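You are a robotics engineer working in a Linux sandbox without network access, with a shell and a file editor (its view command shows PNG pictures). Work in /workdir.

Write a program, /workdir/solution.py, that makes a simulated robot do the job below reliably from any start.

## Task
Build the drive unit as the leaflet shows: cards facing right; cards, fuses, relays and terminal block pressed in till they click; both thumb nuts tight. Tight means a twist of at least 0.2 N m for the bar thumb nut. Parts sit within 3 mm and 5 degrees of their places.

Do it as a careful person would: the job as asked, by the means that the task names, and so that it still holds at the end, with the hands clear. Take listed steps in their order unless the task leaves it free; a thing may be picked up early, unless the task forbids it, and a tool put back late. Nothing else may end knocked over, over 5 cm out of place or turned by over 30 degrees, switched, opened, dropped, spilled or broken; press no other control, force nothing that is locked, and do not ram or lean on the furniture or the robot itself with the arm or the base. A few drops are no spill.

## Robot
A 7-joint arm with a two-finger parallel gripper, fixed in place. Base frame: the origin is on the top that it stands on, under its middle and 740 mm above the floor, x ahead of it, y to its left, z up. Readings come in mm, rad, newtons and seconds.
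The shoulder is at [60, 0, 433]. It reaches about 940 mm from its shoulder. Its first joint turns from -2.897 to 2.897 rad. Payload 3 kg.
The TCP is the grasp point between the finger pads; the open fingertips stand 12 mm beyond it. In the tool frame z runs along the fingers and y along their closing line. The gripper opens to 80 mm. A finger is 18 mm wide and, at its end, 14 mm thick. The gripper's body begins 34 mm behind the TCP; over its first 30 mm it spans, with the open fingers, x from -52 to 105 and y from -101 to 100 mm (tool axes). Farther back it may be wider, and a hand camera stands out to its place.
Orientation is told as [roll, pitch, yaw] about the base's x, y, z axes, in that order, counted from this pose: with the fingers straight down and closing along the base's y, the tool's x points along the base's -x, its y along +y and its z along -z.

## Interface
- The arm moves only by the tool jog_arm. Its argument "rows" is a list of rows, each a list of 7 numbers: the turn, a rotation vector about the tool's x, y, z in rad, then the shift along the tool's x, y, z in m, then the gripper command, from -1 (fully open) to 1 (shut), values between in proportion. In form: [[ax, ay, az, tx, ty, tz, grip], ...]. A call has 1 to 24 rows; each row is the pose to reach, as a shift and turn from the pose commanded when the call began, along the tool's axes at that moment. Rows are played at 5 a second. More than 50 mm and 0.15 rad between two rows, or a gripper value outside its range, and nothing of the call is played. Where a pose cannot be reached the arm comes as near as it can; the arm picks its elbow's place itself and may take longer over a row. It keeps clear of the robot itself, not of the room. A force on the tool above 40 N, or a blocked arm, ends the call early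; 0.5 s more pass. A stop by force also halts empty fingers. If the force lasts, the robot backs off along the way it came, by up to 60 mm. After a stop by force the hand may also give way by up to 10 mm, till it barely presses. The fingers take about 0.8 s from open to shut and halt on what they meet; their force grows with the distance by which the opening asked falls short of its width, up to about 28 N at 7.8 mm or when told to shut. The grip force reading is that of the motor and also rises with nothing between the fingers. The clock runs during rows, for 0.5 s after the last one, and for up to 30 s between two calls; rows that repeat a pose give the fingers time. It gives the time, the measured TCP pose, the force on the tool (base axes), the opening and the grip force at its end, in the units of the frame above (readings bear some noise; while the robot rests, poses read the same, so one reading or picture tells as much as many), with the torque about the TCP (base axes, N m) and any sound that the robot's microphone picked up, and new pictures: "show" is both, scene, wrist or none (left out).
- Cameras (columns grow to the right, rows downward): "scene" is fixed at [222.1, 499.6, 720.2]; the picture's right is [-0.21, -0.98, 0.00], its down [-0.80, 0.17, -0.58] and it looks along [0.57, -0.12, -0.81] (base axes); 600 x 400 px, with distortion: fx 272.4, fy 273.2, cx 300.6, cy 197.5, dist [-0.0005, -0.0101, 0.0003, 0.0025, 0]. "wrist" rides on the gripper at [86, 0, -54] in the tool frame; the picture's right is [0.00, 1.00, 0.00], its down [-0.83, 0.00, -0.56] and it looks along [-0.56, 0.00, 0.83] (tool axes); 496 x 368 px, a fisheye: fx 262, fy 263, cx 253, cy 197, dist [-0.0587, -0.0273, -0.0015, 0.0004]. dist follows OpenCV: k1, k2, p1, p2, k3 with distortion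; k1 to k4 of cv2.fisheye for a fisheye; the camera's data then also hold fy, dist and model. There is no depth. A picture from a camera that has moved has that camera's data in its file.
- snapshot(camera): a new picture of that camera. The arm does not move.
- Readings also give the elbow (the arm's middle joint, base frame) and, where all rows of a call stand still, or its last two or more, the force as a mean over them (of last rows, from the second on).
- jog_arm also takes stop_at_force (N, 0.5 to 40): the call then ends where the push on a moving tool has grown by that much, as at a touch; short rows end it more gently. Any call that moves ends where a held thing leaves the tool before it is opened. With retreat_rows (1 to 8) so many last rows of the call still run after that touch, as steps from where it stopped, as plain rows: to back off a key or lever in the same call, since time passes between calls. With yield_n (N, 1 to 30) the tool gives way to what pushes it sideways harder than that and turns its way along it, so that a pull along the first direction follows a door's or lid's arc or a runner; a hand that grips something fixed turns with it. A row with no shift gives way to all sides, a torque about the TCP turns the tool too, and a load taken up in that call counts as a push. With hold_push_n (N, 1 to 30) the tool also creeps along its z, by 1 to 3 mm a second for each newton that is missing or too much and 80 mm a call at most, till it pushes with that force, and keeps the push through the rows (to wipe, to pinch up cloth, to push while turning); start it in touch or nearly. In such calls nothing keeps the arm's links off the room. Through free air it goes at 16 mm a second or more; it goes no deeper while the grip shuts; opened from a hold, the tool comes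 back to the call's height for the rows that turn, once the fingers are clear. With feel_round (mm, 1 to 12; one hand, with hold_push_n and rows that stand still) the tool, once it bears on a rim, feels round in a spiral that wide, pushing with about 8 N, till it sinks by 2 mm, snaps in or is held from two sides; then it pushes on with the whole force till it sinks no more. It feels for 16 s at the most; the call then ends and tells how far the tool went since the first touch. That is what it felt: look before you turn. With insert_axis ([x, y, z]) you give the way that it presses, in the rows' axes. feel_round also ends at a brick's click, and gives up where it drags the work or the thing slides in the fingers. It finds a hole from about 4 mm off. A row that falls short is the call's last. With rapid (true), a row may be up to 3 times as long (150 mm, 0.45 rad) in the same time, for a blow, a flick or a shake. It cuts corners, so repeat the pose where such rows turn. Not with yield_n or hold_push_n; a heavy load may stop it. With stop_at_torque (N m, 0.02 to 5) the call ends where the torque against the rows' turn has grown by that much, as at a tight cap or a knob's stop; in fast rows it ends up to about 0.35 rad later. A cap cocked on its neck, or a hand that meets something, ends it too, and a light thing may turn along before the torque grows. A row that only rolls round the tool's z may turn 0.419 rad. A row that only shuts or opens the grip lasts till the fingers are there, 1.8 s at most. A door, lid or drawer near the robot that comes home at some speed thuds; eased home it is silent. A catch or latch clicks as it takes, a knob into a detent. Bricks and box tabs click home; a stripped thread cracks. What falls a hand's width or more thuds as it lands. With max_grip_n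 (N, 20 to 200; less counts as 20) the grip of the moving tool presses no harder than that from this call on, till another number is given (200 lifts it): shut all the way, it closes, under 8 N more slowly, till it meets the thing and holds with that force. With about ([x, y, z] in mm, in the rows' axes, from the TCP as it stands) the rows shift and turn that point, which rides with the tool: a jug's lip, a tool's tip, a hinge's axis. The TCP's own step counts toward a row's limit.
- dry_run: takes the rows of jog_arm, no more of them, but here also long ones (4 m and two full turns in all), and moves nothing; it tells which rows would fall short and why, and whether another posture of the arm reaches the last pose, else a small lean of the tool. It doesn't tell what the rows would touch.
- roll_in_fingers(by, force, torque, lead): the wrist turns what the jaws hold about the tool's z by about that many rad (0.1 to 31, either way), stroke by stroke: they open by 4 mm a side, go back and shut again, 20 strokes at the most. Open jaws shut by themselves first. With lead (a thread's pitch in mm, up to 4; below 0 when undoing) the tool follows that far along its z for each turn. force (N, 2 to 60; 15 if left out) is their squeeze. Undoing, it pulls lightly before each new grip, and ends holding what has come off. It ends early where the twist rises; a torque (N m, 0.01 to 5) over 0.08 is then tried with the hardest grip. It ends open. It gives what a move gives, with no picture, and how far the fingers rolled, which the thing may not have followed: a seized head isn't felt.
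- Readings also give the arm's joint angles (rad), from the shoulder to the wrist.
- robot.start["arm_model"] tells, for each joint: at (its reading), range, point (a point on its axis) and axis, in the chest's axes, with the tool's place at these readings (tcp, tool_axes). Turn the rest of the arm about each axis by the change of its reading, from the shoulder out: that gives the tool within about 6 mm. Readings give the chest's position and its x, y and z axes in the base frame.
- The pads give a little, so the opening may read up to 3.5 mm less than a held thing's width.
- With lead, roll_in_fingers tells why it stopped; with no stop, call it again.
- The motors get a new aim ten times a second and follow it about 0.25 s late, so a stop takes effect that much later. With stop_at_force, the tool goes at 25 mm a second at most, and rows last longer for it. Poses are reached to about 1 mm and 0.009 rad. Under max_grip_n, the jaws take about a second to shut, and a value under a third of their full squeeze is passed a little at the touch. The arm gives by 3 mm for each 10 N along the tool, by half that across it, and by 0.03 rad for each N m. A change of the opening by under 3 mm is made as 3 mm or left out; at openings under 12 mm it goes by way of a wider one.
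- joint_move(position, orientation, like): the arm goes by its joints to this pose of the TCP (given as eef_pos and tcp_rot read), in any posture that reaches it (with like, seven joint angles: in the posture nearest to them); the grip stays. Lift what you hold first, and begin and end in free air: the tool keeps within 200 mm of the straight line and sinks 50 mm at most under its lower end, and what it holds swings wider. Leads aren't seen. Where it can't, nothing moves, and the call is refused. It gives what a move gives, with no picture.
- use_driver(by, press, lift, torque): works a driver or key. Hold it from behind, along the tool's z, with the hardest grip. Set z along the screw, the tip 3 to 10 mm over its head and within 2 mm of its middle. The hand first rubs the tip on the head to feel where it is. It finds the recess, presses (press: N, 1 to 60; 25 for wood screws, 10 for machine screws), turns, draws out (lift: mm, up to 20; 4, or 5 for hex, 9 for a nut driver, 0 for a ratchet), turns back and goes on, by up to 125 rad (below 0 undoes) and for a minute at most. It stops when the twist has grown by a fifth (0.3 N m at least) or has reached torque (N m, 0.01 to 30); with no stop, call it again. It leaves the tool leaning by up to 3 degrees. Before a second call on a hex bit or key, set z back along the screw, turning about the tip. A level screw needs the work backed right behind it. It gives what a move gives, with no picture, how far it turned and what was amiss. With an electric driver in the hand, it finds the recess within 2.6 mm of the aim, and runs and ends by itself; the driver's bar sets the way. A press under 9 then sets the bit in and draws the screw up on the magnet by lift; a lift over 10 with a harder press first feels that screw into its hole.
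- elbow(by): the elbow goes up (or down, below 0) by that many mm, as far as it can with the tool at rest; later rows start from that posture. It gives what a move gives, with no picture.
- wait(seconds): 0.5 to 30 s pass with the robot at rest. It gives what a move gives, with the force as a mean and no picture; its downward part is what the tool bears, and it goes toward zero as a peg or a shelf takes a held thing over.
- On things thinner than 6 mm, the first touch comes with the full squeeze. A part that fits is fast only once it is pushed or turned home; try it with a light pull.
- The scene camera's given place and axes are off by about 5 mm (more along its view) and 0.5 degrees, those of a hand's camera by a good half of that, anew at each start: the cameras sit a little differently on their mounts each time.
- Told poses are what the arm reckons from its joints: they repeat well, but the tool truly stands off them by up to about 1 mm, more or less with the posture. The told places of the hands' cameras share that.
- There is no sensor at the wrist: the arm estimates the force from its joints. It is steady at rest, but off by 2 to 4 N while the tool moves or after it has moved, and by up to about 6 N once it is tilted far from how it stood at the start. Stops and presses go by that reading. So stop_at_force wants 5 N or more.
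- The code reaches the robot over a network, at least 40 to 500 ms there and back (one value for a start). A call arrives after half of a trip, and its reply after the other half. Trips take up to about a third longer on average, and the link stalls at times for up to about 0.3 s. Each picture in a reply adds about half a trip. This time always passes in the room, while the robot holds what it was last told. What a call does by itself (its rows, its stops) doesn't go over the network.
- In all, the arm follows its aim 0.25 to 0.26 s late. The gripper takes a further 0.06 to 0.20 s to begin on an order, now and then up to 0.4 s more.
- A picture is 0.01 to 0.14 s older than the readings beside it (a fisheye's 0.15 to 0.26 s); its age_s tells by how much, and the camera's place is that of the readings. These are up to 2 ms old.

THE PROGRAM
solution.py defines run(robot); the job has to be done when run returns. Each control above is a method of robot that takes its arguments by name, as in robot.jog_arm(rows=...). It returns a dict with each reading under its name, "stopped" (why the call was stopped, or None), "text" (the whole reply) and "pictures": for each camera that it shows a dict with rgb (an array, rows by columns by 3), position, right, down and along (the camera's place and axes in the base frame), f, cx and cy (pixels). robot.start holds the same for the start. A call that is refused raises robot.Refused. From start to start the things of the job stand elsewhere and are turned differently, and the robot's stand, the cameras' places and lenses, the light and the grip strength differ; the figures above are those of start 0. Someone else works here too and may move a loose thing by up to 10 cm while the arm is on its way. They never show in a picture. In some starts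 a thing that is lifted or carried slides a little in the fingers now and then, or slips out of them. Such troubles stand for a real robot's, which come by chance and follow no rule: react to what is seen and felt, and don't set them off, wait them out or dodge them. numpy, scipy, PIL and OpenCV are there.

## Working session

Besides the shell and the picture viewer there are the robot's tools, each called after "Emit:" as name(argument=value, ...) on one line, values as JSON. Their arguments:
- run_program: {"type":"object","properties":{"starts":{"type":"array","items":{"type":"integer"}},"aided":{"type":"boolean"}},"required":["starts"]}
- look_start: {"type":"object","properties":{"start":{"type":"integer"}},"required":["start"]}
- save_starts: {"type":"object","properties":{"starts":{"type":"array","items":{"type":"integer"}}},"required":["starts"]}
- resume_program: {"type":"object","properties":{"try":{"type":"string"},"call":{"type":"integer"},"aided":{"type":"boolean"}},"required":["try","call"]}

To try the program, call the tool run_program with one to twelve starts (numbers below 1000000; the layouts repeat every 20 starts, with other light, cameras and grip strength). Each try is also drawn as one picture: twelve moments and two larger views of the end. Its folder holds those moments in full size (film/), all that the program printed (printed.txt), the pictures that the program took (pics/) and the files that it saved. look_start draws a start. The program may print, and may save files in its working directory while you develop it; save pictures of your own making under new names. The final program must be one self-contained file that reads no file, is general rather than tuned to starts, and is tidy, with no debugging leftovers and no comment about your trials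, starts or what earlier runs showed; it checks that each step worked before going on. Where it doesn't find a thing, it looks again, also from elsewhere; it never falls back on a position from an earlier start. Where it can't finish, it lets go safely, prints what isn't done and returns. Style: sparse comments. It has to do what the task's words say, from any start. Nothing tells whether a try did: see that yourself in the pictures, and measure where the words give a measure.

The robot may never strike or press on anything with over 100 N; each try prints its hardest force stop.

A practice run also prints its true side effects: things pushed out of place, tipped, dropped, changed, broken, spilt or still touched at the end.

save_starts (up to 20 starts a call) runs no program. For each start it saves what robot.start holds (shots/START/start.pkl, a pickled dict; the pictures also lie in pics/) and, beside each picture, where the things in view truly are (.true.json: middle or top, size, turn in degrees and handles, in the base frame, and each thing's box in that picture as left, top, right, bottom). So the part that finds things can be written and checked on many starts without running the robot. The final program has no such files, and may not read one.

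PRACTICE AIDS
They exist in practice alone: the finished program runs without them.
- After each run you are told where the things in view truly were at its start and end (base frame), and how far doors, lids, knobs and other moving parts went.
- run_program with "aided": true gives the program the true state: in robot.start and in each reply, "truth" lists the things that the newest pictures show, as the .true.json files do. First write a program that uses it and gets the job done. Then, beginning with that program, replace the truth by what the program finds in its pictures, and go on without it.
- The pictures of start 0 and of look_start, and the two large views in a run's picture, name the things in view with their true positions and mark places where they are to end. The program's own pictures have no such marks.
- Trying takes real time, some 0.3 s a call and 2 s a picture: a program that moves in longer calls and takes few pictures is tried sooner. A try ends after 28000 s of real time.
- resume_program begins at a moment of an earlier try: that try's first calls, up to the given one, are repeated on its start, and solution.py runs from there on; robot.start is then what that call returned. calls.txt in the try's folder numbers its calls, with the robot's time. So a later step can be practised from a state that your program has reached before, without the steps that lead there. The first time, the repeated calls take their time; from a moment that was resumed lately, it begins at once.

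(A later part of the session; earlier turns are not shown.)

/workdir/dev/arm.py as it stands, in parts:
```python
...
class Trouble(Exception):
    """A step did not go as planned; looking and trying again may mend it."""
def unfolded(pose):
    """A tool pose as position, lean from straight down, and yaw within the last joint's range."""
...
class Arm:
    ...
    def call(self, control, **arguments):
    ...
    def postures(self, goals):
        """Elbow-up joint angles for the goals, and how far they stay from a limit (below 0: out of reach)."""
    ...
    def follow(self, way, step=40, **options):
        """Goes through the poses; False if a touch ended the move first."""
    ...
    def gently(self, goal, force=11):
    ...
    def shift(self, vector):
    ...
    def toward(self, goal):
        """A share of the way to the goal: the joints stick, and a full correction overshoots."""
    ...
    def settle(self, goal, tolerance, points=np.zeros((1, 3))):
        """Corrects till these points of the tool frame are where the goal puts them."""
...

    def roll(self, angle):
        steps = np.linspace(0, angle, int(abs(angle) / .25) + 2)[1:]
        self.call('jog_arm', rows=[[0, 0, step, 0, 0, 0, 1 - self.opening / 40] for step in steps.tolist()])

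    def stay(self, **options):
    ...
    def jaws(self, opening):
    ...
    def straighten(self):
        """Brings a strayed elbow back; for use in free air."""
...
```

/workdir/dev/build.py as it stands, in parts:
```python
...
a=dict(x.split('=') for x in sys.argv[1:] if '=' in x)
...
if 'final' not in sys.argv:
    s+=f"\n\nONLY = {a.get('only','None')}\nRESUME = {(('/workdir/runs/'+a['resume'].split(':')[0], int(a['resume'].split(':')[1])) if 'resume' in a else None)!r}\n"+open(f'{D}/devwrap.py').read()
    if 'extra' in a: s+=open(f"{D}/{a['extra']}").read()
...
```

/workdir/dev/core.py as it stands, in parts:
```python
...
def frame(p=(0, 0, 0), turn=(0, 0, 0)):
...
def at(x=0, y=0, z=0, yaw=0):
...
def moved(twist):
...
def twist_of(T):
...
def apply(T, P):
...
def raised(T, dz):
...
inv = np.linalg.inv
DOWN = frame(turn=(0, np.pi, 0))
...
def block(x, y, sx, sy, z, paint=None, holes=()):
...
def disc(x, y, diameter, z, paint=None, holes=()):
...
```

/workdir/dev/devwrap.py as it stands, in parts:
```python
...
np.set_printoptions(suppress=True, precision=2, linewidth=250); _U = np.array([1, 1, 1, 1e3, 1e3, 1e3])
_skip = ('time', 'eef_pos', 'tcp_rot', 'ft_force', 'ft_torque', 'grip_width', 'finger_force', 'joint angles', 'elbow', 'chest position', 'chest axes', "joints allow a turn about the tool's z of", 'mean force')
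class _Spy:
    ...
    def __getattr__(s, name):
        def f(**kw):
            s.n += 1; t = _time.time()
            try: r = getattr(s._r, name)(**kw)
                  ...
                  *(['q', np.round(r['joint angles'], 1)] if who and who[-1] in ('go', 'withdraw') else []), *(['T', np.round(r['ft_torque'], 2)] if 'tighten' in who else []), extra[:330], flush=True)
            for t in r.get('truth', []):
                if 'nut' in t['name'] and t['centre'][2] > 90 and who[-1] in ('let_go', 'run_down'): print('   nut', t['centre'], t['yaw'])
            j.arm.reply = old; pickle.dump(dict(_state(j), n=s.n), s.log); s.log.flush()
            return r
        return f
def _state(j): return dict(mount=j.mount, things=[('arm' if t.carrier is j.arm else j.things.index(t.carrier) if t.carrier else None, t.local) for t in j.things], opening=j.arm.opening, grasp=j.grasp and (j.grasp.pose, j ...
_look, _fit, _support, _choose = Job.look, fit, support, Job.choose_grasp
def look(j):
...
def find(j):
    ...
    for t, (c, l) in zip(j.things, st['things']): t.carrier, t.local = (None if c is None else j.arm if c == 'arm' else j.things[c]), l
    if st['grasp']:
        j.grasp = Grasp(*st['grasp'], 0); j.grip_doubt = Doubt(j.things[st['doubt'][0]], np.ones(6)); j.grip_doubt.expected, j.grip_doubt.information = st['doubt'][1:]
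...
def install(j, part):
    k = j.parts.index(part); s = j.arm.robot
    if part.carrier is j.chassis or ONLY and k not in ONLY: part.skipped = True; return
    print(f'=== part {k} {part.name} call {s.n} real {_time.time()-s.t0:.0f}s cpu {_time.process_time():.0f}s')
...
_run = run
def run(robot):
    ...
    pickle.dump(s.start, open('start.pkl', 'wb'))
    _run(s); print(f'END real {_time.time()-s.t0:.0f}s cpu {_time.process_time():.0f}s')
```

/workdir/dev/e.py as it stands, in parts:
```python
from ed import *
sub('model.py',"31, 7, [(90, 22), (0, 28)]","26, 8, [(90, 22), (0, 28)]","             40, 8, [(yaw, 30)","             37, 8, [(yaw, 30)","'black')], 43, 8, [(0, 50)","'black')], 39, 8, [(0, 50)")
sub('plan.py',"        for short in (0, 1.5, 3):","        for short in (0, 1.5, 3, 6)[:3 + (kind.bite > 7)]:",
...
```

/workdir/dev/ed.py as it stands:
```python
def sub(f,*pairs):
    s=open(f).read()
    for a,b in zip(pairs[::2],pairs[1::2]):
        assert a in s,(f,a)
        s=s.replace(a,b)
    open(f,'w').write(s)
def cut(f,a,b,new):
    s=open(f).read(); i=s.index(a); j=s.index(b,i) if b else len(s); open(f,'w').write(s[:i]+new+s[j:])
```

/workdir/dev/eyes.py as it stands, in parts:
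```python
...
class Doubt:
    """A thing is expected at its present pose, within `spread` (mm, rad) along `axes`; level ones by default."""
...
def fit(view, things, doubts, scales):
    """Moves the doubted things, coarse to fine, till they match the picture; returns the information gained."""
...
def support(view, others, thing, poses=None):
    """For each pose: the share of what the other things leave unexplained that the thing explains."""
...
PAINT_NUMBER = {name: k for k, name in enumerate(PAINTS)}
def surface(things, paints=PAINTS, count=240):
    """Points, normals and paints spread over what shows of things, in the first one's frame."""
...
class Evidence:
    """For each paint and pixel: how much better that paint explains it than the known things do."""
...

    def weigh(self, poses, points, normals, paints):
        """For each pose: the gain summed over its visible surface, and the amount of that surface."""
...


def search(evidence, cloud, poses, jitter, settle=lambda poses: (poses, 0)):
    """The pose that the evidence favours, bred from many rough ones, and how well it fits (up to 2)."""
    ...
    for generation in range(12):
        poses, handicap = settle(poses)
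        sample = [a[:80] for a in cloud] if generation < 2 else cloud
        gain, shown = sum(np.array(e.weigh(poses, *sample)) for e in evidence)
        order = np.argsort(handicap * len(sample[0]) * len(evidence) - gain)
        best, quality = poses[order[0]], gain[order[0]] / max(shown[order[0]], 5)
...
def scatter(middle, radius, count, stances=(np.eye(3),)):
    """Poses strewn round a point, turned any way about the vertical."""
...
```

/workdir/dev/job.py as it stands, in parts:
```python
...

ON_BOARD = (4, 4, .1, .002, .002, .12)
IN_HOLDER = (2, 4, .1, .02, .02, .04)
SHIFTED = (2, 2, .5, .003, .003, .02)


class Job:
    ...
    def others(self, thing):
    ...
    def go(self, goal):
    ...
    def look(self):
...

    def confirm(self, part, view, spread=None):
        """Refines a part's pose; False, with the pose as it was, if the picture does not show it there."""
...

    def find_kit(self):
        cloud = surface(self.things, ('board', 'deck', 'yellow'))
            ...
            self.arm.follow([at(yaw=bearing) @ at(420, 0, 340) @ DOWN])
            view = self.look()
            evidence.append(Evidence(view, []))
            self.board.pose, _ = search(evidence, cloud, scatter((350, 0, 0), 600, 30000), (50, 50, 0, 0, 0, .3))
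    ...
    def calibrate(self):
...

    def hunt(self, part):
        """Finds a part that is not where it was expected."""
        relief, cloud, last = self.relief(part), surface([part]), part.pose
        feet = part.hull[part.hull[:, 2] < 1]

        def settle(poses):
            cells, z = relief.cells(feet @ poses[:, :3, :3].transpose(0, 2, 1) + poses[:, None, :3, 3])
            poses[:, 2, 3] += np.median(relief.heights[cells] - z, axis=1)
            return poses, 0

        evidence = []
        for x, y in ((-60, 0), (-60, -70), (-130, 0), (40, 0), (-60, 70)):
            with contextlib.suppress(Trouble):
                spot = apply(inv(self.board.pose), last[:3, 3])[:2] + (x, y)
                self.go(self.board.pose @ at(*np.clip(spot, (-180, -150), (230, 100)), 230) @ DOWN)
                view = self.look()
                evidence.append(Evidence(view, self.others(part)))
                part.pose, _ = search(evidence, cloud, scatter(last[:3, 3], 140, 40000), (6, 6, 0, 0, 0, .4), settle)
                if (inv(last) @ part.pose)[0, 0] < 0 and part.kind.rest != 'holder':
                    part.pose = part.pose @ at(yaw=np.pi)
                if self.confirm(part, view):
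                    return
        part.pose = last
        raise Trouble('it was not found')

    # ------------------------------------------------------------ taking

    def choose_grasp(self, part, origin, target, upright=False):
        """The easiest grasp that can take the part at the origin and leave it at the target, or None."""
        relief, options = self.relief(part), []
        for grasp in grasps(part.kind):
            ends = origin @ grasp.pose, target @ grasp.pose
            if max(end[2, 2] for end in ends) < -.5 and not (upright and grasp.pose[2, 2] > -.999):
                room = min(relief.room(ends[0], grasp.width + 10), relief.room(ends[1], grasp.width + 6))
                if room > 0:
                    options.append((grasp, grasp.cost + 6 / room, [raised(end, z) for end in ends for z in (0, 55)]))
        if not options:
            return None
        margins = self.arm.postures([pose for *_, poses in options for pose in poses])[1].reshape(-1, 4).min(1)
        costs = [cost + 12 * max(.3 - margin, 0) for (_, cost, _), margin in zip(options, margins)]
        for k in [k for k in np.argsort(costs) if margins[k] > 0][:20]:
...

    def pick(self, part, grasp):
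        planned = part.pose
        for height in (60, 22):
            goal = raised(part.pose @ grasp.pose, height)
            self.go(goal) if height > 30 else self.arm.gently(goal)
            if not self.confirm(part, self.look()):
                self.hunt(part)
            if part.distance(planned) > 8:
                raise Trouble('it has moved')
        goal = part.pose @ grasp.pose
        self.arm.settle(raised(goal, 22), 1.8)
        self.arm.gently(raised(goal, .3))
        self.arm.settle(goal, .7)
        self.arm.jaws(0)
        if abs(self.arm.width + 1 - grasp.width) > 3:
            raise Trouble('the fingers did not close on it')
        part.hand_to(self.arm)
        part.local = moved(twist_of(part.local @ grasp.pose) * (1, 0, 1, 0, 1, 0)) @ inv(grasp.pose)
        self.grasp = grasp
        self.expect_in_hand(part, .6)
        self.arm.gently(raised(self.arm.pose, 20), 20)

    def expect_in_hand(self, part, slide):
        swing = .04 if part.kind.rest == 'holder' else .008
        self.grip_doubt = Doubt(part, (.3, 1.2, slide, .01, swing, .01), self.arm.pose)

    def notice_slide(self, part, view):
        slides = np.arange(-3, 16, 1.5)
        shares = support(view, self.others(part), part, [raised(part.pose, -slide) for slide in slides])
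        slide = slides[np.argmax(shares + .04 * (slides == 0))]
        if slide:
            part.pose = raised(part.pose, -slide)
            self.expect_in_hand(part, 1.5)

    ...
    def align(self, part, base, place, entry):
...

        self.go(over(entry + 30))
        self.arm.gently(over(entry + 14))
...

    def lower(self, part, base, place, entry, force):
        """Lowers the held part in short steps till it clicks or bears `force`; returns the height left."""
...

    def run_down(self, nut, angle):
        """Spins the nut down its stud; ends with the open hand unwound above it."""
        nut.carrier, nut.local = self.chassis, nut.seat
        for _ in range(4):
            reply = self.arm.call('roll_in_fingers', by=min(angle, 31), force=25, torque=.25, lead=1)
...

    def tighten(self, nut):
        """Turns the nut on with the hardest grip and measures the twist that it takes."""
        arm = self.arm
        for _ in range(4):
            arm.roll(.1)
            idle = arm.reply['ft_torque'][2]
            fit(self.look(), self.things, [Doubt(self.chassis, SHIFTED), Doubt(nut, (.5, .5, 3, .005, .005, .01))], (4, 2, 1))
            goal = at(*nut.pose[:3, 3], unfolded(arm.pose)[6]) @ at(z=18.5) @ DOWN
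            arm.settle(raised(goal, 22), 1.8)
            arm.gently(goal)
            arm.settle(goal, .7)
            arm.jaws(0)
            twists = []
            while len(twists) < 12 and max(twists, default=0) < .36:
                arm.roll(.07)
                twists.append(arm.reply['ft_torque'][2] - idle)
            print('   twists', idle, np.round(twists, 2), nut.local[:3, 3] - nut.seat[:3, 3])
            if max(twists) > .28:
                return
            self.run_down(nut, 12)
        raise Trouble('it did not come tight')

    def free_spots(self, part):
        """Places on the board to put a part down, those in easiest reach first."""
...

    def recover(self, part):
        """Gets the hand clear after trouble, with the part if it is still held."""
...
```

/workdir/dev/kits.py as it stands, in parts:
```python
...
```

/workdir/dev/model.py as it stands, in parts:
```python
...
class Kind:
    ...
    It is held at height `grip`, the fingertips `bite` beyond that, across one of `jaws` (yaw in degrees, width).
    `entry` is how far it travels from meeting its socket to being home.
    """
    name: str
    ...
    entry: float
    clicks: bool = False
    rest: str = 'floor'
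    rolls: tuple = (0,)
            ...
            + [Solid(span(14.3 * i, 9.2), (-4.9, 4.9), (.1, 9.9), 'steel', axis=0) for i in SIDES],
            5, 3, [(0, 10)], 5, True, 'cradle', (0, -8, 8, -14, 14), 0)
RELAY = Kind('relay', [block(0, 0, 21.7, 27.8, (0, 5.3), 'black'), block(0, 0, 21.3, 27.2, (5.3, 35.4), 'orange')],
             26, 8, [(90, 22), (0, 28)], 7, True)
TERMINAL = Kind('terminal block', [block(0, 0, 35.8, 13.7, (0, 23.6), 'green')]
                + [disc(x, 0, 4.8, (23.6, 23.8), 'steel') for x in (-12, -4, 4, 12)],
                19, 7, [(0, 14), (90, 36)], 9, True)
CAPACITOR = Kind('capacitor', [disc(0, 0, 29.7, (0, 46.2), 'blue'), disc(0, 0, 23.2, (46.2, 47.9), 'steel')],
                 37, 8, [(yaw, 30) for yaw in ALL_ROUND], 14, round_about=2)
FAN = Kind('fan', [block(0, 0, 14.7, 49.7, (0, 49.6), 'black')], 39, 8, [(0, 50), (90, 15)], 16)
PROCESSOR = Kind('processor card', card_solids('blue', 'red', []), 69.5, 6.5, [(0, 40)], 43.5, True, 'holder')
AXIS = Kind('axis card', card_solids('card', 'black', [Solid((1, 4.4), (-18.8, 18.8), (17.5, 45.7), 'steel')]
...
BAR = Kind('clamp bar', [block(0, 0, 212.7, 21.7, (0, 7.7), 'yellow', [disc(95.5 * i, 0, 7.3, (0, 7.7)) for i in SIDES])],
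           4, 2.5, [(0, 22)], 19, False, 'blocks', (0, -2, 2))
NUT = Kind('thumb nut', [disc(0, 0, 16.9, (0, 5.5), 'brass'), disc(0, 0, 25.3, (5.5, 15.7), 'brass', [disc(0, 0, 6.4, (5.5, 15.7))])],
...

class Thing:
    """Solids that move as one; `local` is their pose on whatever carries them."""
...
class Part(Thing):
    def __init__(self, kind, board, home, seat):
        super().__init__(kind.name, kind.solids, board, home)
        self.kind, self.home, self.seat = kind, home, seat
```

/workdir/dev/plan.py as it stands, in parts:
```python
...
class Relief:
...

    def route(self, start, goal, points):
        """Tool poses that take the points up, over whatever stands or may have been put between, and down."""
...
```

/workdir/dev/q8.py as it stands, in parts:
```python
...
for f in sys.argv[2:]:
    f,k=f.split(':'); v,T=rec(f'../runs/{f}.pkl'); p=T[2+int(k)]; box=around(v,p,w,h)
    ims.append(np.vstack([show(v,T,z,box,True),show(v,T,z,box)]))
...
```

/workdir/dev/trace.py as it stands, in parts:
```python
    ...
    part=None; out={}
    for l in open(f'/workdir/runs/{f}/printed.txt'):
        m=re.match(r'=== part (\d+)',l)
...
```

```bash
cd /workdir/dev; cp job.py old/job_018.py; cat > /tmp/e1.py <<'E'
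import sys; sys.path.insert(0,'/workdir/dev')
from ed import *
sub('model.py',
"""    `entry` is how far it travels from meeting its socket to being home.
""","""    `entry` is how far it travels from meeting its socket to being home; a catch on the way yields below `catch` N.
""",
"    clicks: bool = False\n","    catch: float = 0\n",
"5, 3, [(0, 10)], 5, True,","5, 3, [(0, 10)], 5, 15,",
"[(90, 22), (0, 28)], 7, True)","[(90, 22), (0, 28)], 7, 20)",
"[(0, 14), (90, 36)], 9, True)","[(0, 14), (90, 36)], 9, 12)",
"43.5, True, 'holder'","43.5, 20, 'holder'",
"19, False, 'blocks'","19, 0, 'blocks'",
"block(0, 0, 21.3, 27.2, (5.3, 35.4), 'orange')","block(0, 0, 21.3, 27.2, (5.3, 36), 'orange')",
"block(0, 0, 35.8, 13.7, (0, 23.6), 'green')","block(0, 0, 35.7, 13.7, (0, 24), 'green')",
"disc(x, 0, 4.8, (23.6, 23.8), 'steel')","disc(x, 0, 4.8, (24, 24.2), 'steel')",
"disc(0, 0, 29.7, (0, 46.2), 'blue'), disc(0, 0, 23.2, (46.2, 47.9), 'steel')","disc(0, 0, 29.7, (0, 46.8), 'blue'), disc(0, 0, 23.2, (46.8, 48.3), 'steel')",
"""        self.kind, self.home, self.seat = kind, home, seat
""","""        self.kind, self.home, self.seat = kind, home, seat
        self.lost = self.leaning = False
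        self.blocked = 0
""")
sub('eyes.py',"""def search(evidence,""",'''def likeness(view, others, thing):
    """How well the thing's colours show where it is thought to be (-2 to 2)."""
    gain, shown = Evidence(view, others).weigh(thing.pose[None], *surface([thing]))
    return gain[0] / max(shown[0], 5)


def search(evidence,''')
sub('job.py',
"SHIFTED = (2, 2, .5, .003, .003, .02)\n","""LEANING = (4, 4, 2, .1, .1, .12)
SHIFTED = (2, 2, 1, .004, .004, .015)
NUDGES = [(0, 0), (.9, 0), (-.9, 0), (0, 0), (0, .9), (0, -.9), (0, 0), (1.6, 0), (-1.6, 0)]
""")
cut('job.py',"    def confirm(","    def find_kit(",'''    def confirm(self, part, view):
        """Refines a part's pose; False, with all as it was, if the picture does not show it there."""
        spread = LEANING if part.leaning else IN_HOLDER if part.kind.rest == 'holder' else ON_BOARD
        doubts = [Doubt(part, spread), Doubt(self.board, SHIFTED), Doubt(self.chassis, SHIFTED)]
        fit(view, self.things, doubts[:1], (4,))
        fit(view, self.things, doubts, (2, 1))
        outline = support(view, self.others(part), part)[0]
        near = np.linalg.norm(doubts[0].shift[:3]) < 2.5
        if outline > .48 or near and outline > 0 and likeness(view, self.others(part), part) > .35:
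            return True
        for doubt in doubts:
            doubt.thing.local = doubt.expected
        return False

''')
cut('job.py',"    def pick(","    def notice_slide(",'''    def pick(self, part, grasp):
        planned = part.pose
        for height in (60, 22):
            goal = raised(part.pose @ grasp.pose, height)
            self.go(goal) if height > 30 else self.arm.gently(goal)
            part.lost = not self.confirm(part, self.look())
            if part.lost or part.distance(planned) > 8:
                raise Trouble('it is not where it was')
        goal = part.pose @ grasp.pose
        self.arm.settle(raised(goal, 22), 1.8)
        self.arm.gently(raised(goal, .3))
        self.arm.settle(goal, .7)
        self.grasp = grasp
        self.arm.jaws(0)
        if not self.gripping():
            self.arm.jaws(grasp.width + 10)
            raise Trouble('the fingers did not close on it')
        part.hand_to(self.arm)
        part.local = moved(twist_of(part.local @ grasp.pose) * (1, 0, 1, 0, 1, 0)) @ inv(grasp.pose)
        self.expect_in_hand(part, part.leaning)
        self.arm.gently(raised(self.arm.pose, 20), 20)

    def gripping(self):
        return abs(self.arm.width + 1 - self.grasp.width) < 3

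    def expect_in_hand(self, part, upset):
        along, slide = (1, 1.5) if upset else (1, .3) if part.kind is FUSE else (.3, .6)
        swing = .08 if upset else .04 if part.kind.rest == 'holder' else .01
        self.grip_doubt = Doubt(part, (along, 1.2, slide, .01, swing, .012), self.arm.pose)

''')
sub('job.py',"self.expect_in_hand(part, 1.5)","self.expect_in_hand(part, True)",
"self.go(over(entry + 30))","self.go(over(entry + 50))")
cut('job.py',"    def lower(","    def run_down(",'''    def lower(self, part, base, place, entry, catch=0):
        """Lowers the held part in short steps till it clicks or bears on something; returns the height left."""
        seat, rest = base.pose @ place, self.arm.push
        for _ in range(70):
            height, load = (inv(seat) @ part.pose)[2, 3], self.arm.push - rest
            limit = 9 if not catch else 12 if self.arm.clicked or height > 9 else catch if height > 2.5 else 32
            if load > limit or height < -5:
                break
            step = 1.5 if load > 8 else 2 if height > entry - 3 else np.clip(height / 3, 2, 7)
            aim = self.arm.toward(seat @ at(z=height) @ inv(part.local)) if load < 5 else self.arm.pose
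            self.arm.follow([frame(-step * seat[:3, 2]) @ aim])
        self.arm.shift(max(load - 2, 0) * .3 * seat[:3, 2])
        return height

    def let_go(self, part, base, place):
        part.carrier, part.local, part.leaning = base, place, False
        self.arm.jaws(self.grasp.width + 6)
        self.arm.gently(raised(self.arm.pose, 25), 15)

    def set_down(self, part, spot):
        self.align(part, self.board, spot, 14 if part.kind.rest == 'holder' else 4)
        if self.lower(part, self.board, spot, 14) > 4:
            self.expect_in_hand(part, True)
            raise Trouble('it did not go down')
        self.let_go(part, self.board, spot)

    def insert(self, part):
        kind = part.kind
        sideways = (inv(part.local)[:3, :2] @ NUDGES[part.blocked % len(NUDGES)])[:2]
        place = part.seat @ at(*sideways)
        self.arm.clicked = False
        self.align(part, self.chassis, place, kind.entry)
        height = self.lower(part, self.chassis, place, kind.entry, kind.catch)
        if not self.arm.clicked and height > (2.5 if kind.catch else kind.entry - 3):
            part.blocked += 1
            self.expect_in_hand(part, True)
            raise Trouble('it did not go in')
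        if kind is NUT:
            part.carrier, part.local = self.chassis, part.seat
            return self.run_down(42)
        self.let_go(part, self.chassis, part.seat)
        if not self.arm.clicked and (kind.catch or height > 2):
            self.press(part)

    def press(self, part):
        """Pushes a part that stands in its socket home with the shut fingers, and feels how deep it is."""
        relief, top = self.relief(part), part.pose @ at(z=part.hull[:, 2].max() + 12)
        poses = [top @ at(yaw=yaw) @ DOWN for yaw in np.arange(8) * np.pi / 4]
        margins = self.arm.postures(poses)[1]
        goal = poses[np.argmax([min(relief.room(pose, 0), 4) + 10 * min(margin, .2) for pose, margin in zip(poses, margins)])]
        self.go(raised(goal, part.kind.entry + 25))
        self.arm.jaws(0)
        self.arm.settle(raised(goal, part.kind.entry + 6), 1)
        probe = Thing('top', part.solids, self.arm, inv(goal) @ part.pose)
        height = self.lower(probe, self.chassis, part.seat, part.kind.entry, max(part.kind.catch, 15))
        if not self.arm.clicked and abs(height) > 2:
            part.local, part.leaning = part.seat @ at(z=max(height, 0)), True
            part.hand_to(self.board)
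            part.blocked += 1
            raise Trouble('it did not go home')
        self.arm.gently(raised(self.arm.pose, 25), 15)

''')
sub('job.py',"def run_down(self, nut, angle):","def run_down(self, angle):",
'''        """Spins the nut down its stud; ends with the open hand unwound above it."""
        nut.carrier, nut.local = self.chassis, nut.seat
''','''        """Spins a nut down its stud; ends with the open hand unwound above it."""
''')
cut('job.py',"    def tighten(","    def free_spots(",'''    def tighten(self, nut):
        """Turns the nut on with the hardest grip and measures the twist that it takes."""
        arm = self.arm
        self.go(at(*nut.pose[:3, 3], unfolded(arm.pose)[6]) @ at(z=41) @ DOWN) if nut.leaning else None
        for _ in range(4):
            idle = np.mean([arm.roll(.07) for _ in range(4)])
            fit(self.look(), self.things, [Doubt(self.chassis, SHIFTED), Doubt(nut, (.5, .5, 3, .005, .005, .01))], (4, 2, 1))
            goal = at(*nut.pose[:3, 3], unfolded(arm.pose)[6]) @ at(z=18.5) @ DOWN
            arm.settle(raised(goal, 22), 1.8)
            arm.gently(goal)
            arm.settle(goal, .7)
            arm.jaws(0)
            twists = []
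            while len(twists) < 12 and max(twists, default=0) < .5:
                twists.append(arm.roll(.07) - idle)
            print('   twists', idle, np.round(twists, 2), nut.local[:3, 3] - nut.seat[:3, 3])
            if max(twists) > .27:
                return self.let_go(nut, self.chassis, nut.seat)
            self.run_down(12)
        raise Trouble('it did not come tight')

''')
sub('job.py',"        self.go(at(*nut.pose[:3, 3], unfolded(arm.pose)[6]) @ at(z=41) @ DOWN) if nut.leaning else None\n","")
sub('arm.py','''    def roll(self, angle):
''','''    def roll(self, angle):
        """Turns the hand about its own axis; returns the twist that it then feels."""
''',"        self.call('jog_arm', rows=[[0, 0, step, 0, 0, 0, 1 - self.opening / 40] for step in steps.tolist()])",
"        return self.call('jog_arm', rows=[[0, 0, step, 0, 0, 0, 1 - self.opening / 40] for step in steps.tolist()])['ft_torque'][2]")
cut('job.py',"    def recover(",None,'''    def put_back(self, part):
        for spot in self.free_spots(part):
            goal = self.board.pose @ spot @ inv(part.local)
            if self.relief(part).room(goal, self.grasp.width + 6) > 0 and self.arm.postures([goal])[1][0] > 0:
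                return self.set_down(part, spot)

    def recover(self, part):
        """Gets the hand clear after trouble, with the part if it is still held."""
        self.arm.stay()
        if part.carrier is self.arm and not self.gripping():
            part.hand_to(self.board)
            part.lost = True
        if part.carrier is not self.arm and self.arm.opening == 0:
            self.arm.jaws(self.arm.width + 8)
        self.arm.gently(raised(self.arm.pose, np.clip(170 - self.arm.pose[2, 3], 0, 50)), 20)

    def install(self, part):
        for _ in range(12):
            try:
                if part.carrier is self.arm and part.blocked and part.blocked % 3 == 0:
                    self.put_back(part)
                if part.lost:
                    self.hunt(part)
                if part.carrier is self.board:
                    self.fetch(part)
                if part.carrier is self.arm:
                    self.insert(part)
                elif part.kind is not NUT:
                    self.press(part)
                if part.kind is NUT:
                    self.tighten(part)
                return
            except Trouble as trouble:
                print(f'{part.name}: {trouble}; trying again')
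                with contextlib.suppress(Trouble):
                    self.recover(part)
        raise Trouble(f'the {part.name} could not be fitted')

    def withdraw(self):
        self.go(self.chassis.pose @ at(0, -20, 190) @ DOWN)
        self.arm.straighten()

    def give_up(self):
        for part in self.parts:
            for _ in range(3):
                if part.carrier is self.arm:
                    with contextlib.suppress(Trouble):
                        self.put_back(part)
                    with contextlib.suppress(Trouble):
                        self.recover(part)


def run(robot):
    job = Job(robot)
    left = list(job.parts)
    try:
        job.find_kit()
        job.calibrate()
        while left:
            job.install(left[0])
            left.pop(0)
            job.withdraw()
        print('The drive unit is built.')
    except Trouble as trouble:
        job.give_up()
        print(f'Stopped, as {trouble}. Not fitted: {", ".join(part.name for part in left) or "nothing"}.')
''')
E
python /tmp/e1.py; grep -n "clicks" *.py | grep -v "^old"
```

```text
e.py:57:        height = self.lower(part, self.chassis, part.seat, kind.entry, 32 if kind.clicks else 9)
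e.py:58:        if not (self.arm.clicked if kind.clicks else height < kind.entry - 3):
job.py:212:        """Lowers the held part in short steps till it clicks or bears on something; returns the height left."""
```

```bash
cd /workdir/dev; cat > /tmp/e2.py <<'E'
import sys; sys.path.insert(0,'/workdir/dev')
from ed import *
cut('job.py',"    def hunt(","    # ------------------------------------------------------------ taking",'''    def hunt(self, part):
        """Finds a part that is not where it was expected, looking from several places."""
        others, relief, cloud = self.others(part), self.relief(part), surface([part])
        middle = part.hull.mean(0)
        centre = apply(part.pose, middle)

        def sweep(radius, count, stances):
            poses = scatter(centre, radius, count, stances)
            poses[:, :3, 3] -= poses[:, :3, :3] @ middle
            return search(evidence, cloud, poses, (6, 6, 0, 0, 0, .4), lambda poses: relief.settle(poses, part.hull))

        evidence, views, found = [], [], False
        for x, y in ((-20, 0), (-20, -40), (-70, 30), (40, 0), (-20, 70), (-120, -40)):
            with contextlib.suppress(Trouble):
                spot = apply(inv(self.board.pose), centre)[:2] + (x, y)
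                self.go(self.board.pose @ at(*np.clip(spot, (-260, -200), (270, 110)), 150 if found else 230) @ DOWN)
                views.append(self.look())
                evidence.append(Evidence(views[-1], others))
                rough, quality = sweep(170, 40000, STANCES)
                print('   hunt', quality, twist_of(inv(self.board.pose) @ rough))
                if found and quality > .2:
                    centre, trials = apply(rough, middle), []
                    for pose in [self.board.pose @ part.home] + [sweep(15, 3000, [stance])[0] for stance in STANCES]:
                        part.pose = pose
                        part.leaning = abs(apply(inv(self.board.pose) @ pose, part.hull)[:, 2].min() - FLOOR) > 1 or part.kind.rest == 'holder'
                        part.leaning &= bool(trials)
                        fit(views[-1], self.things, [Doubt(part, LEANING if part.leaning else ON_BOARD)], (2, 1))
                        score = np.mean([support(view, others, part)[0] + .3 * likeness(view, others, part) for view in views[-2:]])
                        trials.append((score + .04 * (len(trials) < 2), part.pose, part.leaning))
                    score, part.pose, part.leaning = max(trials, key=lambda trial: trial[0])
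                    print('   hunted', np.array([t[0] for t in trials]), twist_of(part.local))
                    if score > .25:
                        if part.local[0, 0] < 0 and part.local[2, 2] > .9 and part.kind.rest != 'holder':
                            part.local = part.local @ at(yaw=np.pi)
                        part.lost = False
                        return
                found = quality > .2
                centre = apply(rough, middle) if found else centre
        raise Trouble('it was not found')

''')
sub('job.py',"NUDGES =","STANCES = Rotation.from_rotvec([(0, 0, 0), (90, 0, 0), (-90, 0, 0), (0, 90, 0), (0, -90, 0), (180, 0, 0)], True).as_matrix()\nNUDGES =")
sub('plan.py',"    def route(",'''    def settle(self, poses, hull):
        """Raises or lowers the poses till the hull's lowest points rest on what is under them."""
        cells, z = self.cells(hull @ poses[:, :3, :3].transpose(0, 2, 1) + poses[:, None, :3, 3])
        feet = z < z.min(1, keepdims=True) + 5
        ground = np.sort(np.where(feet, self.heights[cells], np.inf), 1)[np.arange(len(z)), feet.sum(1) // 2]
        poses[:, 2, 3] += ground - z.min(1)
        return poses, 0

    def route(''')
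sub('devwrap.py',"""            for t in r.get('truth', []):
                if 'nut' in t['name'] and t['centre'][2] > 90 and who[-1] in ('let_go', 'run_down'): print('   nut', t['centre'], t['yaw'])
""","""            T = [t for t in r.get('truth', []) if 'centre' in t]
            if who and who[-1] in ('tighten', 'run_down') and T: t = min(T, key=lambda t: np.linalg.norm(np.subtract(t['centre'], r['eef_pos']))); print('   nut', t['centre'], t['yaw'])
            if who and who[-1] in ('recover', 'hunt') and T: print('   truth', [(t['name'], t['centre'], t['yaw'], t.get('tilt')) for t in T if min(np.linalg.norm(apply(p.pose, p.hull.mean(0)) - t['centre']) for p in j.parts) > 12])
""",
"    if part.carrier is j.chassis or ONLY","    if part.carrier is j.chassis and not (RESUME and 'again' in globals() and k == again) or ONLY",
"_look, _fit,","_likeness = likeness\ndef likeness(*a):\n    r = _likeness(*a); print('   colour', round(r, 2)); return r\n_look, _fit,",
"def _state(j): return dict(","def _state(j): return dict(flags=[(p.lost, p.leaning, p.blocked) for p in j.parts], ",
"    if st['grasp']:","    for p, f in zip(j.parts, st.get('flags', ())): p.lost, p.leaning, p.blocked = f\n    if st['grasp']:",
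"    _run(s); print(f'END real {_time.time()-s.t0:.0f}s cpu {_time.process_time():.0f}s')","    _run(s); print(f'END real {_time.time()-s.t0:.0f}s cpu {_time.process_time():.0f}s')\n    sys.stdout.flush()")
s=open('devwrap.py').read()
s=s.replace("_skip = (","import builtins\n_log = open('log.txt', 'w')\ndef print(*a, **k):\n    builtins.print(*a, file=_log, flush=True)\n    if len(a) == 1 and not a[0].startswith(('===', ' ')): builtins.print(f'[{_n[0]}]', *a, flush=True)\n_n = [0]\n_skip = (").replace("s.n += 1; t","s.n += 1; _n[0] = s.n; t")
open('devwrap.py','w').write(s)
sub('trace.py','printed.txt','log.txt')
E
python /tmp/e2.py; python build.py; export OMP_NUM_THREADS=1 OPENBLAS_NUM_THREADS=1; cat > q20.py <<'E'
"""offline hunt on recorded hunt views"""
from lib import *
import sys,glob
run,k,lo,hi=sys.argv[1],*map(int,sys.argv[2:5])
fs=[f for f in sorted(glob.glob(f'../runs/{run}/v*.pkl')) if lo<=int(f[-8:-4])<=hi]
v,T=rec(fs[0]); j=Job.__new__(Job); j.things=T; j.board,j.chassis,j.parts=T[0],T[1],T[2:]; j.leaflet=Thing('leaflet',BEHIND_BOARD,j.board,at())
it=iter(fs); j.go=lambda g:None; j.look=lambda:rec(next(it))[0]
t=time.time(); p=j.parts[k]; j.hunt(p); print(apply(p.pose,(p.hull.min(0)+p.hull.max(0))/2),time.time()-t)
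E
python q20.py 018_start14 0 17 25
```

```text
1393 lines
   hunt 2.0 [ 379.15 -286.59   -0.06    0.      0.     -2.54]
   hunt 2.0 [ 344.87 -415.13   -0.07    0.      0.     -2.81]
   hunted [0.5  0.68 0.66 0.67 0.68 0.62 0.64] [ 330.68 -427.75   -0.15   -0.03   -0.     -2.83]
[ 836.6  -613.18    4.96] 6.812586545944214
```

```bash
cd /workdir/dev; export OMP_NUM_THREADS=1 OPENBLAS_NUM_THREADS=1; cat > /tmp/t.py <<'E'
import sys; sys.path.insert(0,'/workdir/dev')
from lib import *
rows=[]
for f in ('018_start14/v0017','018_start12/v0017'):
    v,T=rec(f'../runs/{f}.pkl'); e=Evidence(v,[t for t in T if t is not T[2]])
    g=lambda p:cv2.resize(np.uint8((e.gain[PAINT_NUMBER[p]]+2)*63),None,fx=2,fy=2,interpolation=0)[...,None].repeat(3,2)
    rows.append(np.hstack([v.rgb,g('beige'),g('steel')]))
save('t',np.vstack(rows))
E
python /tmp/t.py
```

```text
(no output)
```

View /workdir/pics/t.png

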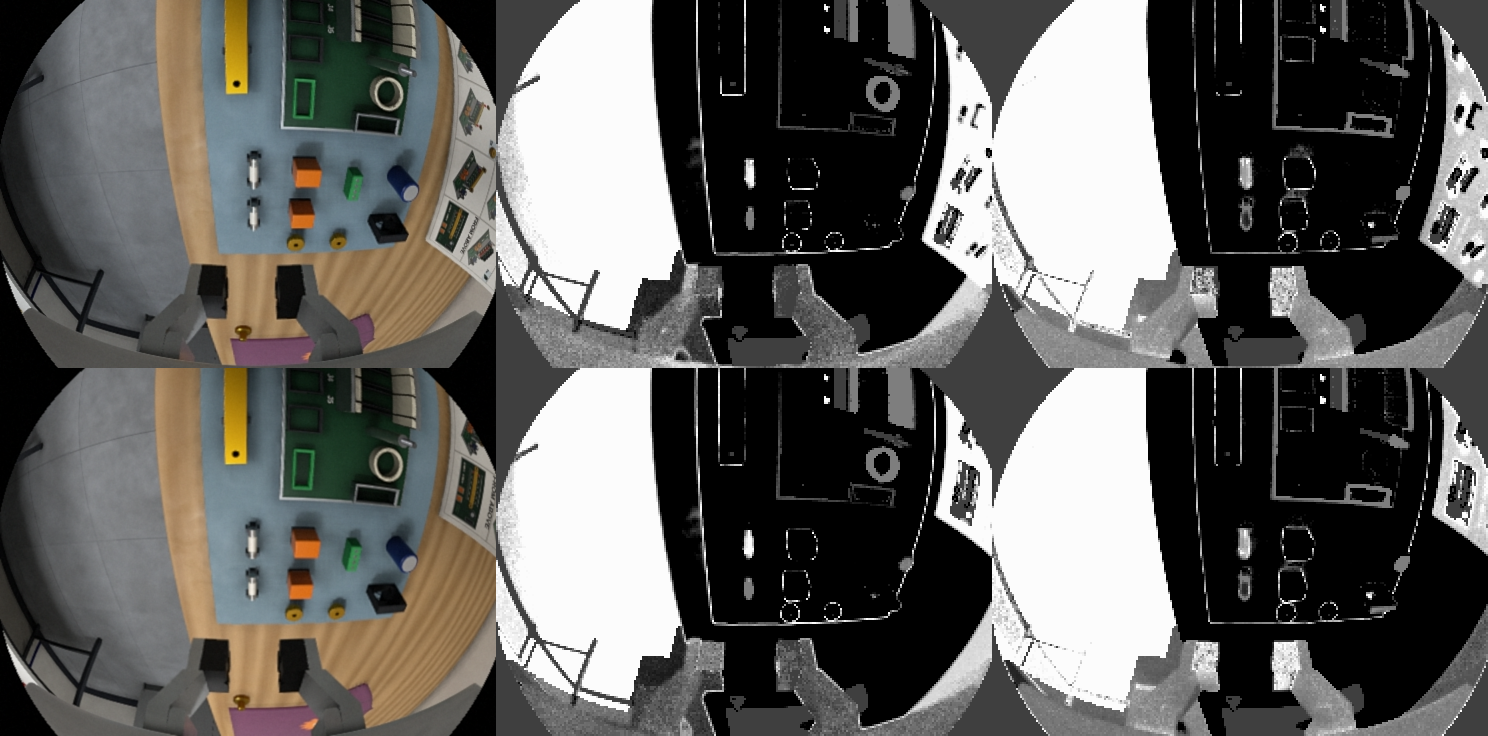

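```bash
cd /workdir/dev; cat > /tmp/e3.py <<'E'
import sys; sys.path.insert(0,'/workdir/dev')
from ed import *
sub('eyes.py',"    def weigh(",'''    def spots(self, size):
        """Discounts patches far larger than `size` pixels."""
        self.gain -= [2 * cv2.blur(np.maximum(gain, 0), (int(1.5 * size),) * 2) for gain in self.gain]
        return self

    def likeness(self, thing):
        """How well the thing's colours show where it is thought to be (up to 2)."""
        gain, shown = self.weigh(thing.pose[None], *surface([thing]))
        return gain[0] / max(shown[0], 5)

    def weigh(''')
cut('eyes.py',"def likeness(view","def search(","")
sub('job.py',"likeness(view, self.others(part), part) > .35","Evidence(view, self.others(part)).likeness(part) > .35",
"evidence.append(Evidence(views[-1], others))","evidence.append(Evidence(views[-1], others).spots(np.linalg.norm(np.ptp(part.hull, axis=0))))",
"np.mean([support(view, others, part)[0] + .3 * likeness(view, others, part) for view in views[-2:]])","np.mean([support(e.view, others, part)[0] + .3 * e.likeness(part) for e in evidence[-2:]])",
"evidence, views, found = [], [], False","evidence, found = [], False",
"                views.append(self.look())\n","                view = self.look()\n","views[-1]","view")
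sub('devwrap.py',"_likeness = likeness\ndef likeness(*a):","_likeness = Evidence.likeness\ndef likeness(*a):","\n_look, _fit,","\nEvidence.likeness = likeness\n_look, _fit,")
E
python /tmp/e3.py; python build.py; export OMP_NUM_THREADS=1 OPENBLAS_NUM_THREADS=1; python q20.py 018_start14 0 17 25;  python q20.py 018_start12 0 17 25; python q20.py 018_start12 2 17 25;  python q20.py 018_start12 4 17 25; python q20.py 018_start12 14 17 25;python q20.py 018_start12 6 17 25
```

```text
1398 lines
   hunt 1.3666855 [ 201.36 -100.22   20.74   -0.03   -2.21    2.21]
   hunt 1.423958 [ 201.68 -100.67   20.74   -0.02   -2.21    2.21]
   hunted [0.47 0.52 0.41 0.46 0.13 0.18 0.37] [ 200.79 -107.42   15.03   -0.07   -0.      3.13]
[ 705.94 -293.06   19.88] 6.511197566986084
   hunt 1.3694866 [ 201.83 -101.14   20.72   -0.01   -2.22    2.21]
   hunt 1.5535837 [ 203.73 -100.85   12.91   -0.09    2.18   -2.18]
   hunted [0.52 0.54 0.47 0.68 0.3  0.27 0.41] [ 204.95 -100.98   12.91   -0.03    2.21   -2.21]
[743.73 259.56  13.07] 6.361230850219727
   hunt 1.1701127 [198.7  -44.51   8.03   0.     0.    -2.5 ]
   hunt 1.057702 [197.27 -44.92   8.02   0.     0.    -2.62]
   hunted [0.99 1.   0.71 0.61 0.49 0.38 0.45] [194.41 -47.5    8.01   0.    -0.    -0.  ]
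[694.89 293.43  26.09] 6.479104280471802
   hunt 1.7860701 [216.37  20.06  32.21  -3.12   0.32   0.  ]
   hunt 1.7677629 [216.05  19.98  32.21  -3.12   0.31   0.  ]
   hunted [0.94 0.94 0.87 0.73 0.56 0.86 1.23] [214.13  17.73  32.2   -3.14   0.01   0.  ]
[662.76 353.57  20.09] 6.414092063903809
   hunt 1.8345169 [311.98 -47.79   8.01   0.     0.    -1.49]
   hunt 1.7218457 [312.22 -47.22   8.01   0.     0.    -1.51]
   hunted [1.02 1.06 0.78 0.85 0.68 0.77 0.9 ] [314.21 -47.19   8.01   0.     0.    -1.52]
[779.49 378.26  15.96] 6.2116358280181885
   hunt 1.5720953 [271.94 114.36  32.92  -0.26   2.09  -2.09]
   hunt 1.4377626 [278.73 116.24  32.92  -0.07   2.19  -2.19]
   hunted [0.9  0.9  0.87 0.96 0.52 0.51 0.96] [279.97 112.89  32.9   -0.02  -2.21   2.21]
[659.39 449.59  32.78] 6.258957862854004
```

```bash
cd /workdir/dev; cat > /tmp/e4.py <<'E'
import sys; sys.path.insert(0,'/workdir/dev')
from ed import *
cut('job.py',"    def hunt(","    # ------------------------------------------------------------ taking",'''    def hunt(self, part):
        """Finds a part that is not where it was expected, looking from several places."""
        relief, centre = self.relief(part), apply(part.pose, part.middle)
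        evidence, sighted = [], False
        for x, y in ((-20, 0), (-20, -40), (-70, 30), (40, 0), (-20, 70), (-120, -40)):
            with contextlib.suppress(Trouble):
                spot = apply(inv(self.board.pose), centre)[:2] + (x, y)
                self.go(self.board.pose @ at(*np.clip(spot, (-260, -200), (270, 110)), 150 if sighted else 230) @ DOWN)
                evidence.append(Evidence(self.look(), self.others(part)).spots(np.linalg.norm(np.ptp(part.hull, axis=0))))
                rough, quality = sweep(evidence, relief, part, centre, 170, STANCES)
                print('   hunt', quality, twist_of(inv(self.board.pose) @ rough))
                if quality > .2:
                    centre = apply(rough, part.middle)
                    if sighted and self.make_out(part, centre, evidence, relief):
                        return
                sighted = quality > .2
        raise Trouble('it was not found')

    def make_out(self, part, centre, evidence, relief):
        """Settles which way up a sighted part lies; False if no way matches the pictures."""
        home, trials = self.board.pose @ part.home, []
        starts = [sweep(evidence, relief, part, centre, 15, [stance])[0] for stance in STANCES]
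        for rank, start in enumerate([home] + starts):
            if np.linalg.norm(apply(start, part.middle) - centre) < 35:
                part.pose = start
                gap = apply(part.local, part.hull)[:, 2].min() - FLOOR
                part.leaning = rank > 0 and (part.kind.rest == 'holder' or min(abs(gap), abs(gap + FLOOR)) > 1)
                fit(evidence[-1].view, self.things, [Doubt(part, part.spread)], (2, 1))
                trials.append((part.pose, part.leaning, evidence[-1].likeness(part), .03 * max(2 - rank, 0)))
        poses, leaning, colours, odds = zip(*trials)
        outlines = np.mean([support(e.view, self.others(part), part, poses) for e in evidence[-2:]], 0)
        best = np.argmax(outlines + .05 * np.array(colours) + odds)
        part.pose, part.leaning = poses[best], leaning[best]
        if part.local[0, 0] < 0 and part.local[2, 2] > .9 and part.kind.rest != 'holder':
            part.local = part.local @ at(yaw=np.pi)
        part.lost = outlines[best] + .2 * colours[best] < .2
        print('   hunted', outlines, np.array(colours), twist_of(part.local))
        return not part.lost

''')
sub('job.py',"""        spread = LEANING if part.leaning else IN_HOLDER if part.kind.rest == 'holder' else ON_BOARD
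        doubts = [Doubt(part, spread),""","        doubts = [Doubt(part, part.spread),",
"""ON_BOARD = (4, 4, .1, .002, .002, .12)
IN_HOLDER = (2, 4, .1, .02, .02, .04)
LEANING = (4, 4, 2, .1, .1, .12)
""","")
sub('model.py',"class Thing:","""# How far (mm, rad) a resting part may be from where it is thought to be.
ON_BOARD = (4, 4, .1, .002, .002, .12)
IN_HOLDER = (2, 4, .1, .02, .02, .04)
LEANING = (4, 4, 2, .1, .1, .12)


class Thing:""","        self.blocked = 0\n","""        self.blocked = 0
        self.middle = (self.hull.min(0) + self.hull.max(0)) / 2

    @property
    def spread(self):
        return LEANING if self.leaning else IN_HOLDER if self.kind.rest == 'holder' else ON_BOARD
""")
open('eyes.py','a').write('''

def sweep(evidence, relief, part, centre, radius, stances):
    """The likeliest resting pose of a part near a point."""
    poses = scatter(centre, radius, 3000 + int(1.3 * radius ** 2), stances)
    poses[:, :3, 3] -= poses[:, :3, :3] @ part.middle
    return search(evidence, surface([part]), poses, (6, 6, 0, 0, 0, .4), lambda poses: relief.settle(poses, part.hull))
''')
sub('eyes.py',"settle=lambda poses: (poses, 0)","settle=lambda poses: poses","poses, handicap = settle(poses)","poses = settle(poses)","np.argsort(handicap * len(sample[0]) * len(evidence) - gain)","np.argsort(-gain)")
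sub('plan.py',"return poses, 0","return poses")
E
python /tmp/e4.py; python build.py; export OMP_NUM_THREADS=1 OPENBLAS_NUM_THREADS=1; (python q20.py 018_start14 0 17 25;  python q20.py 018_start12 0 17 25; python q20.py 018_start12 2 17 25;  python q20.py 018_start12 4 17 25; python q20.py 018_start12 14 17 25;python q20.py 018_start12 6 17 25; python q20.py 018_start12 5 17 25) | grep -v "hunt "
```

```text
1411 lines
   hunted [ 0.09  0.11  0.1   0.12 -0.03 -0.04  0.1 ] [1.22 1.25 1.2  1.19 1.2  1.22 0.88] [ 199.85 -107.58   16.     -0.     -0.     -0.  ]
[ 705.21 -293.22   20.85] 6.794757127761841
   hunted [0.12 0.12 0.13 0.24 0.02 0.02 0.15] [1.32 1.29 1.17 1.54 1.2  1.12 0.9 ] [ 204.99 -100.98   12.91   -0.03    2.21   -2.21]
[743.76 259.59  13.07] 6.401934385299683
   hunted [0.74 0.74 0.44 0.45 0.5  0.51 0.71] [ 0.81  0.82  0.71  0.55  0.09  0.11 -0.69] [194.47 -47.53   8.     0.    -0.     0.  ]
[694.94 293.47  26.08] 6.441088914871216
   hunted [0.76 0.76 0.51 0.59 0.35 0.45 0.74] [0.47 0.47 1.42 1.   0.73 1.33 1.7 ] [214.28  17.86   8.     0.     0.    -0.  ]
[662.79 353.74  20.09] 6.485274791717529
   hunted [0.67 0.67 0.45 0.45 0.5  0.5  0.61] [0.93 1.14 1.04 1.11 0.55 0.76 1.01] [314.29 -47.2    8.     0.     0.    -0.  ]
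[779.55 378.32  15.95] 6.185101270675659
   hunted [0.64 0.64 0.64 0.64 0.24 0.27 0.63] [0.68 0.68 0.82 1.08 0.52 1.1  1.26] [279.71  88.23   7.99  -0.    -0.    -0.02]
[659.38 449.79  32.69] 6.094334840774536
   hunted [0.74 0.74 0.48 0.44 0.48 0.48] [0.42 0.78 1.12 1.57 1.28 1.02] [205.11  88.81   7.99   0.     0.    -0.  ]
[606.18 397.52  32.03] 6.1320960521698
```

```bash
cd /workdir/dev; python - <<'E'
from ed import *
sub('job.py',"""                evidence.append(Evidence(self.look(), self.others(part))""","""                view = self.look()
                fit(view, self.others(part), [Doubt(self.board, SHIFTED), Doubt(self.chassis, SHIFTED)], (2,))
                evidence.append(Evidence(view, self.others(part))""")
E
python build.py; python -m pyflakes ../solution.py 2>/dev/null | head
```

```text
1413 lines
```

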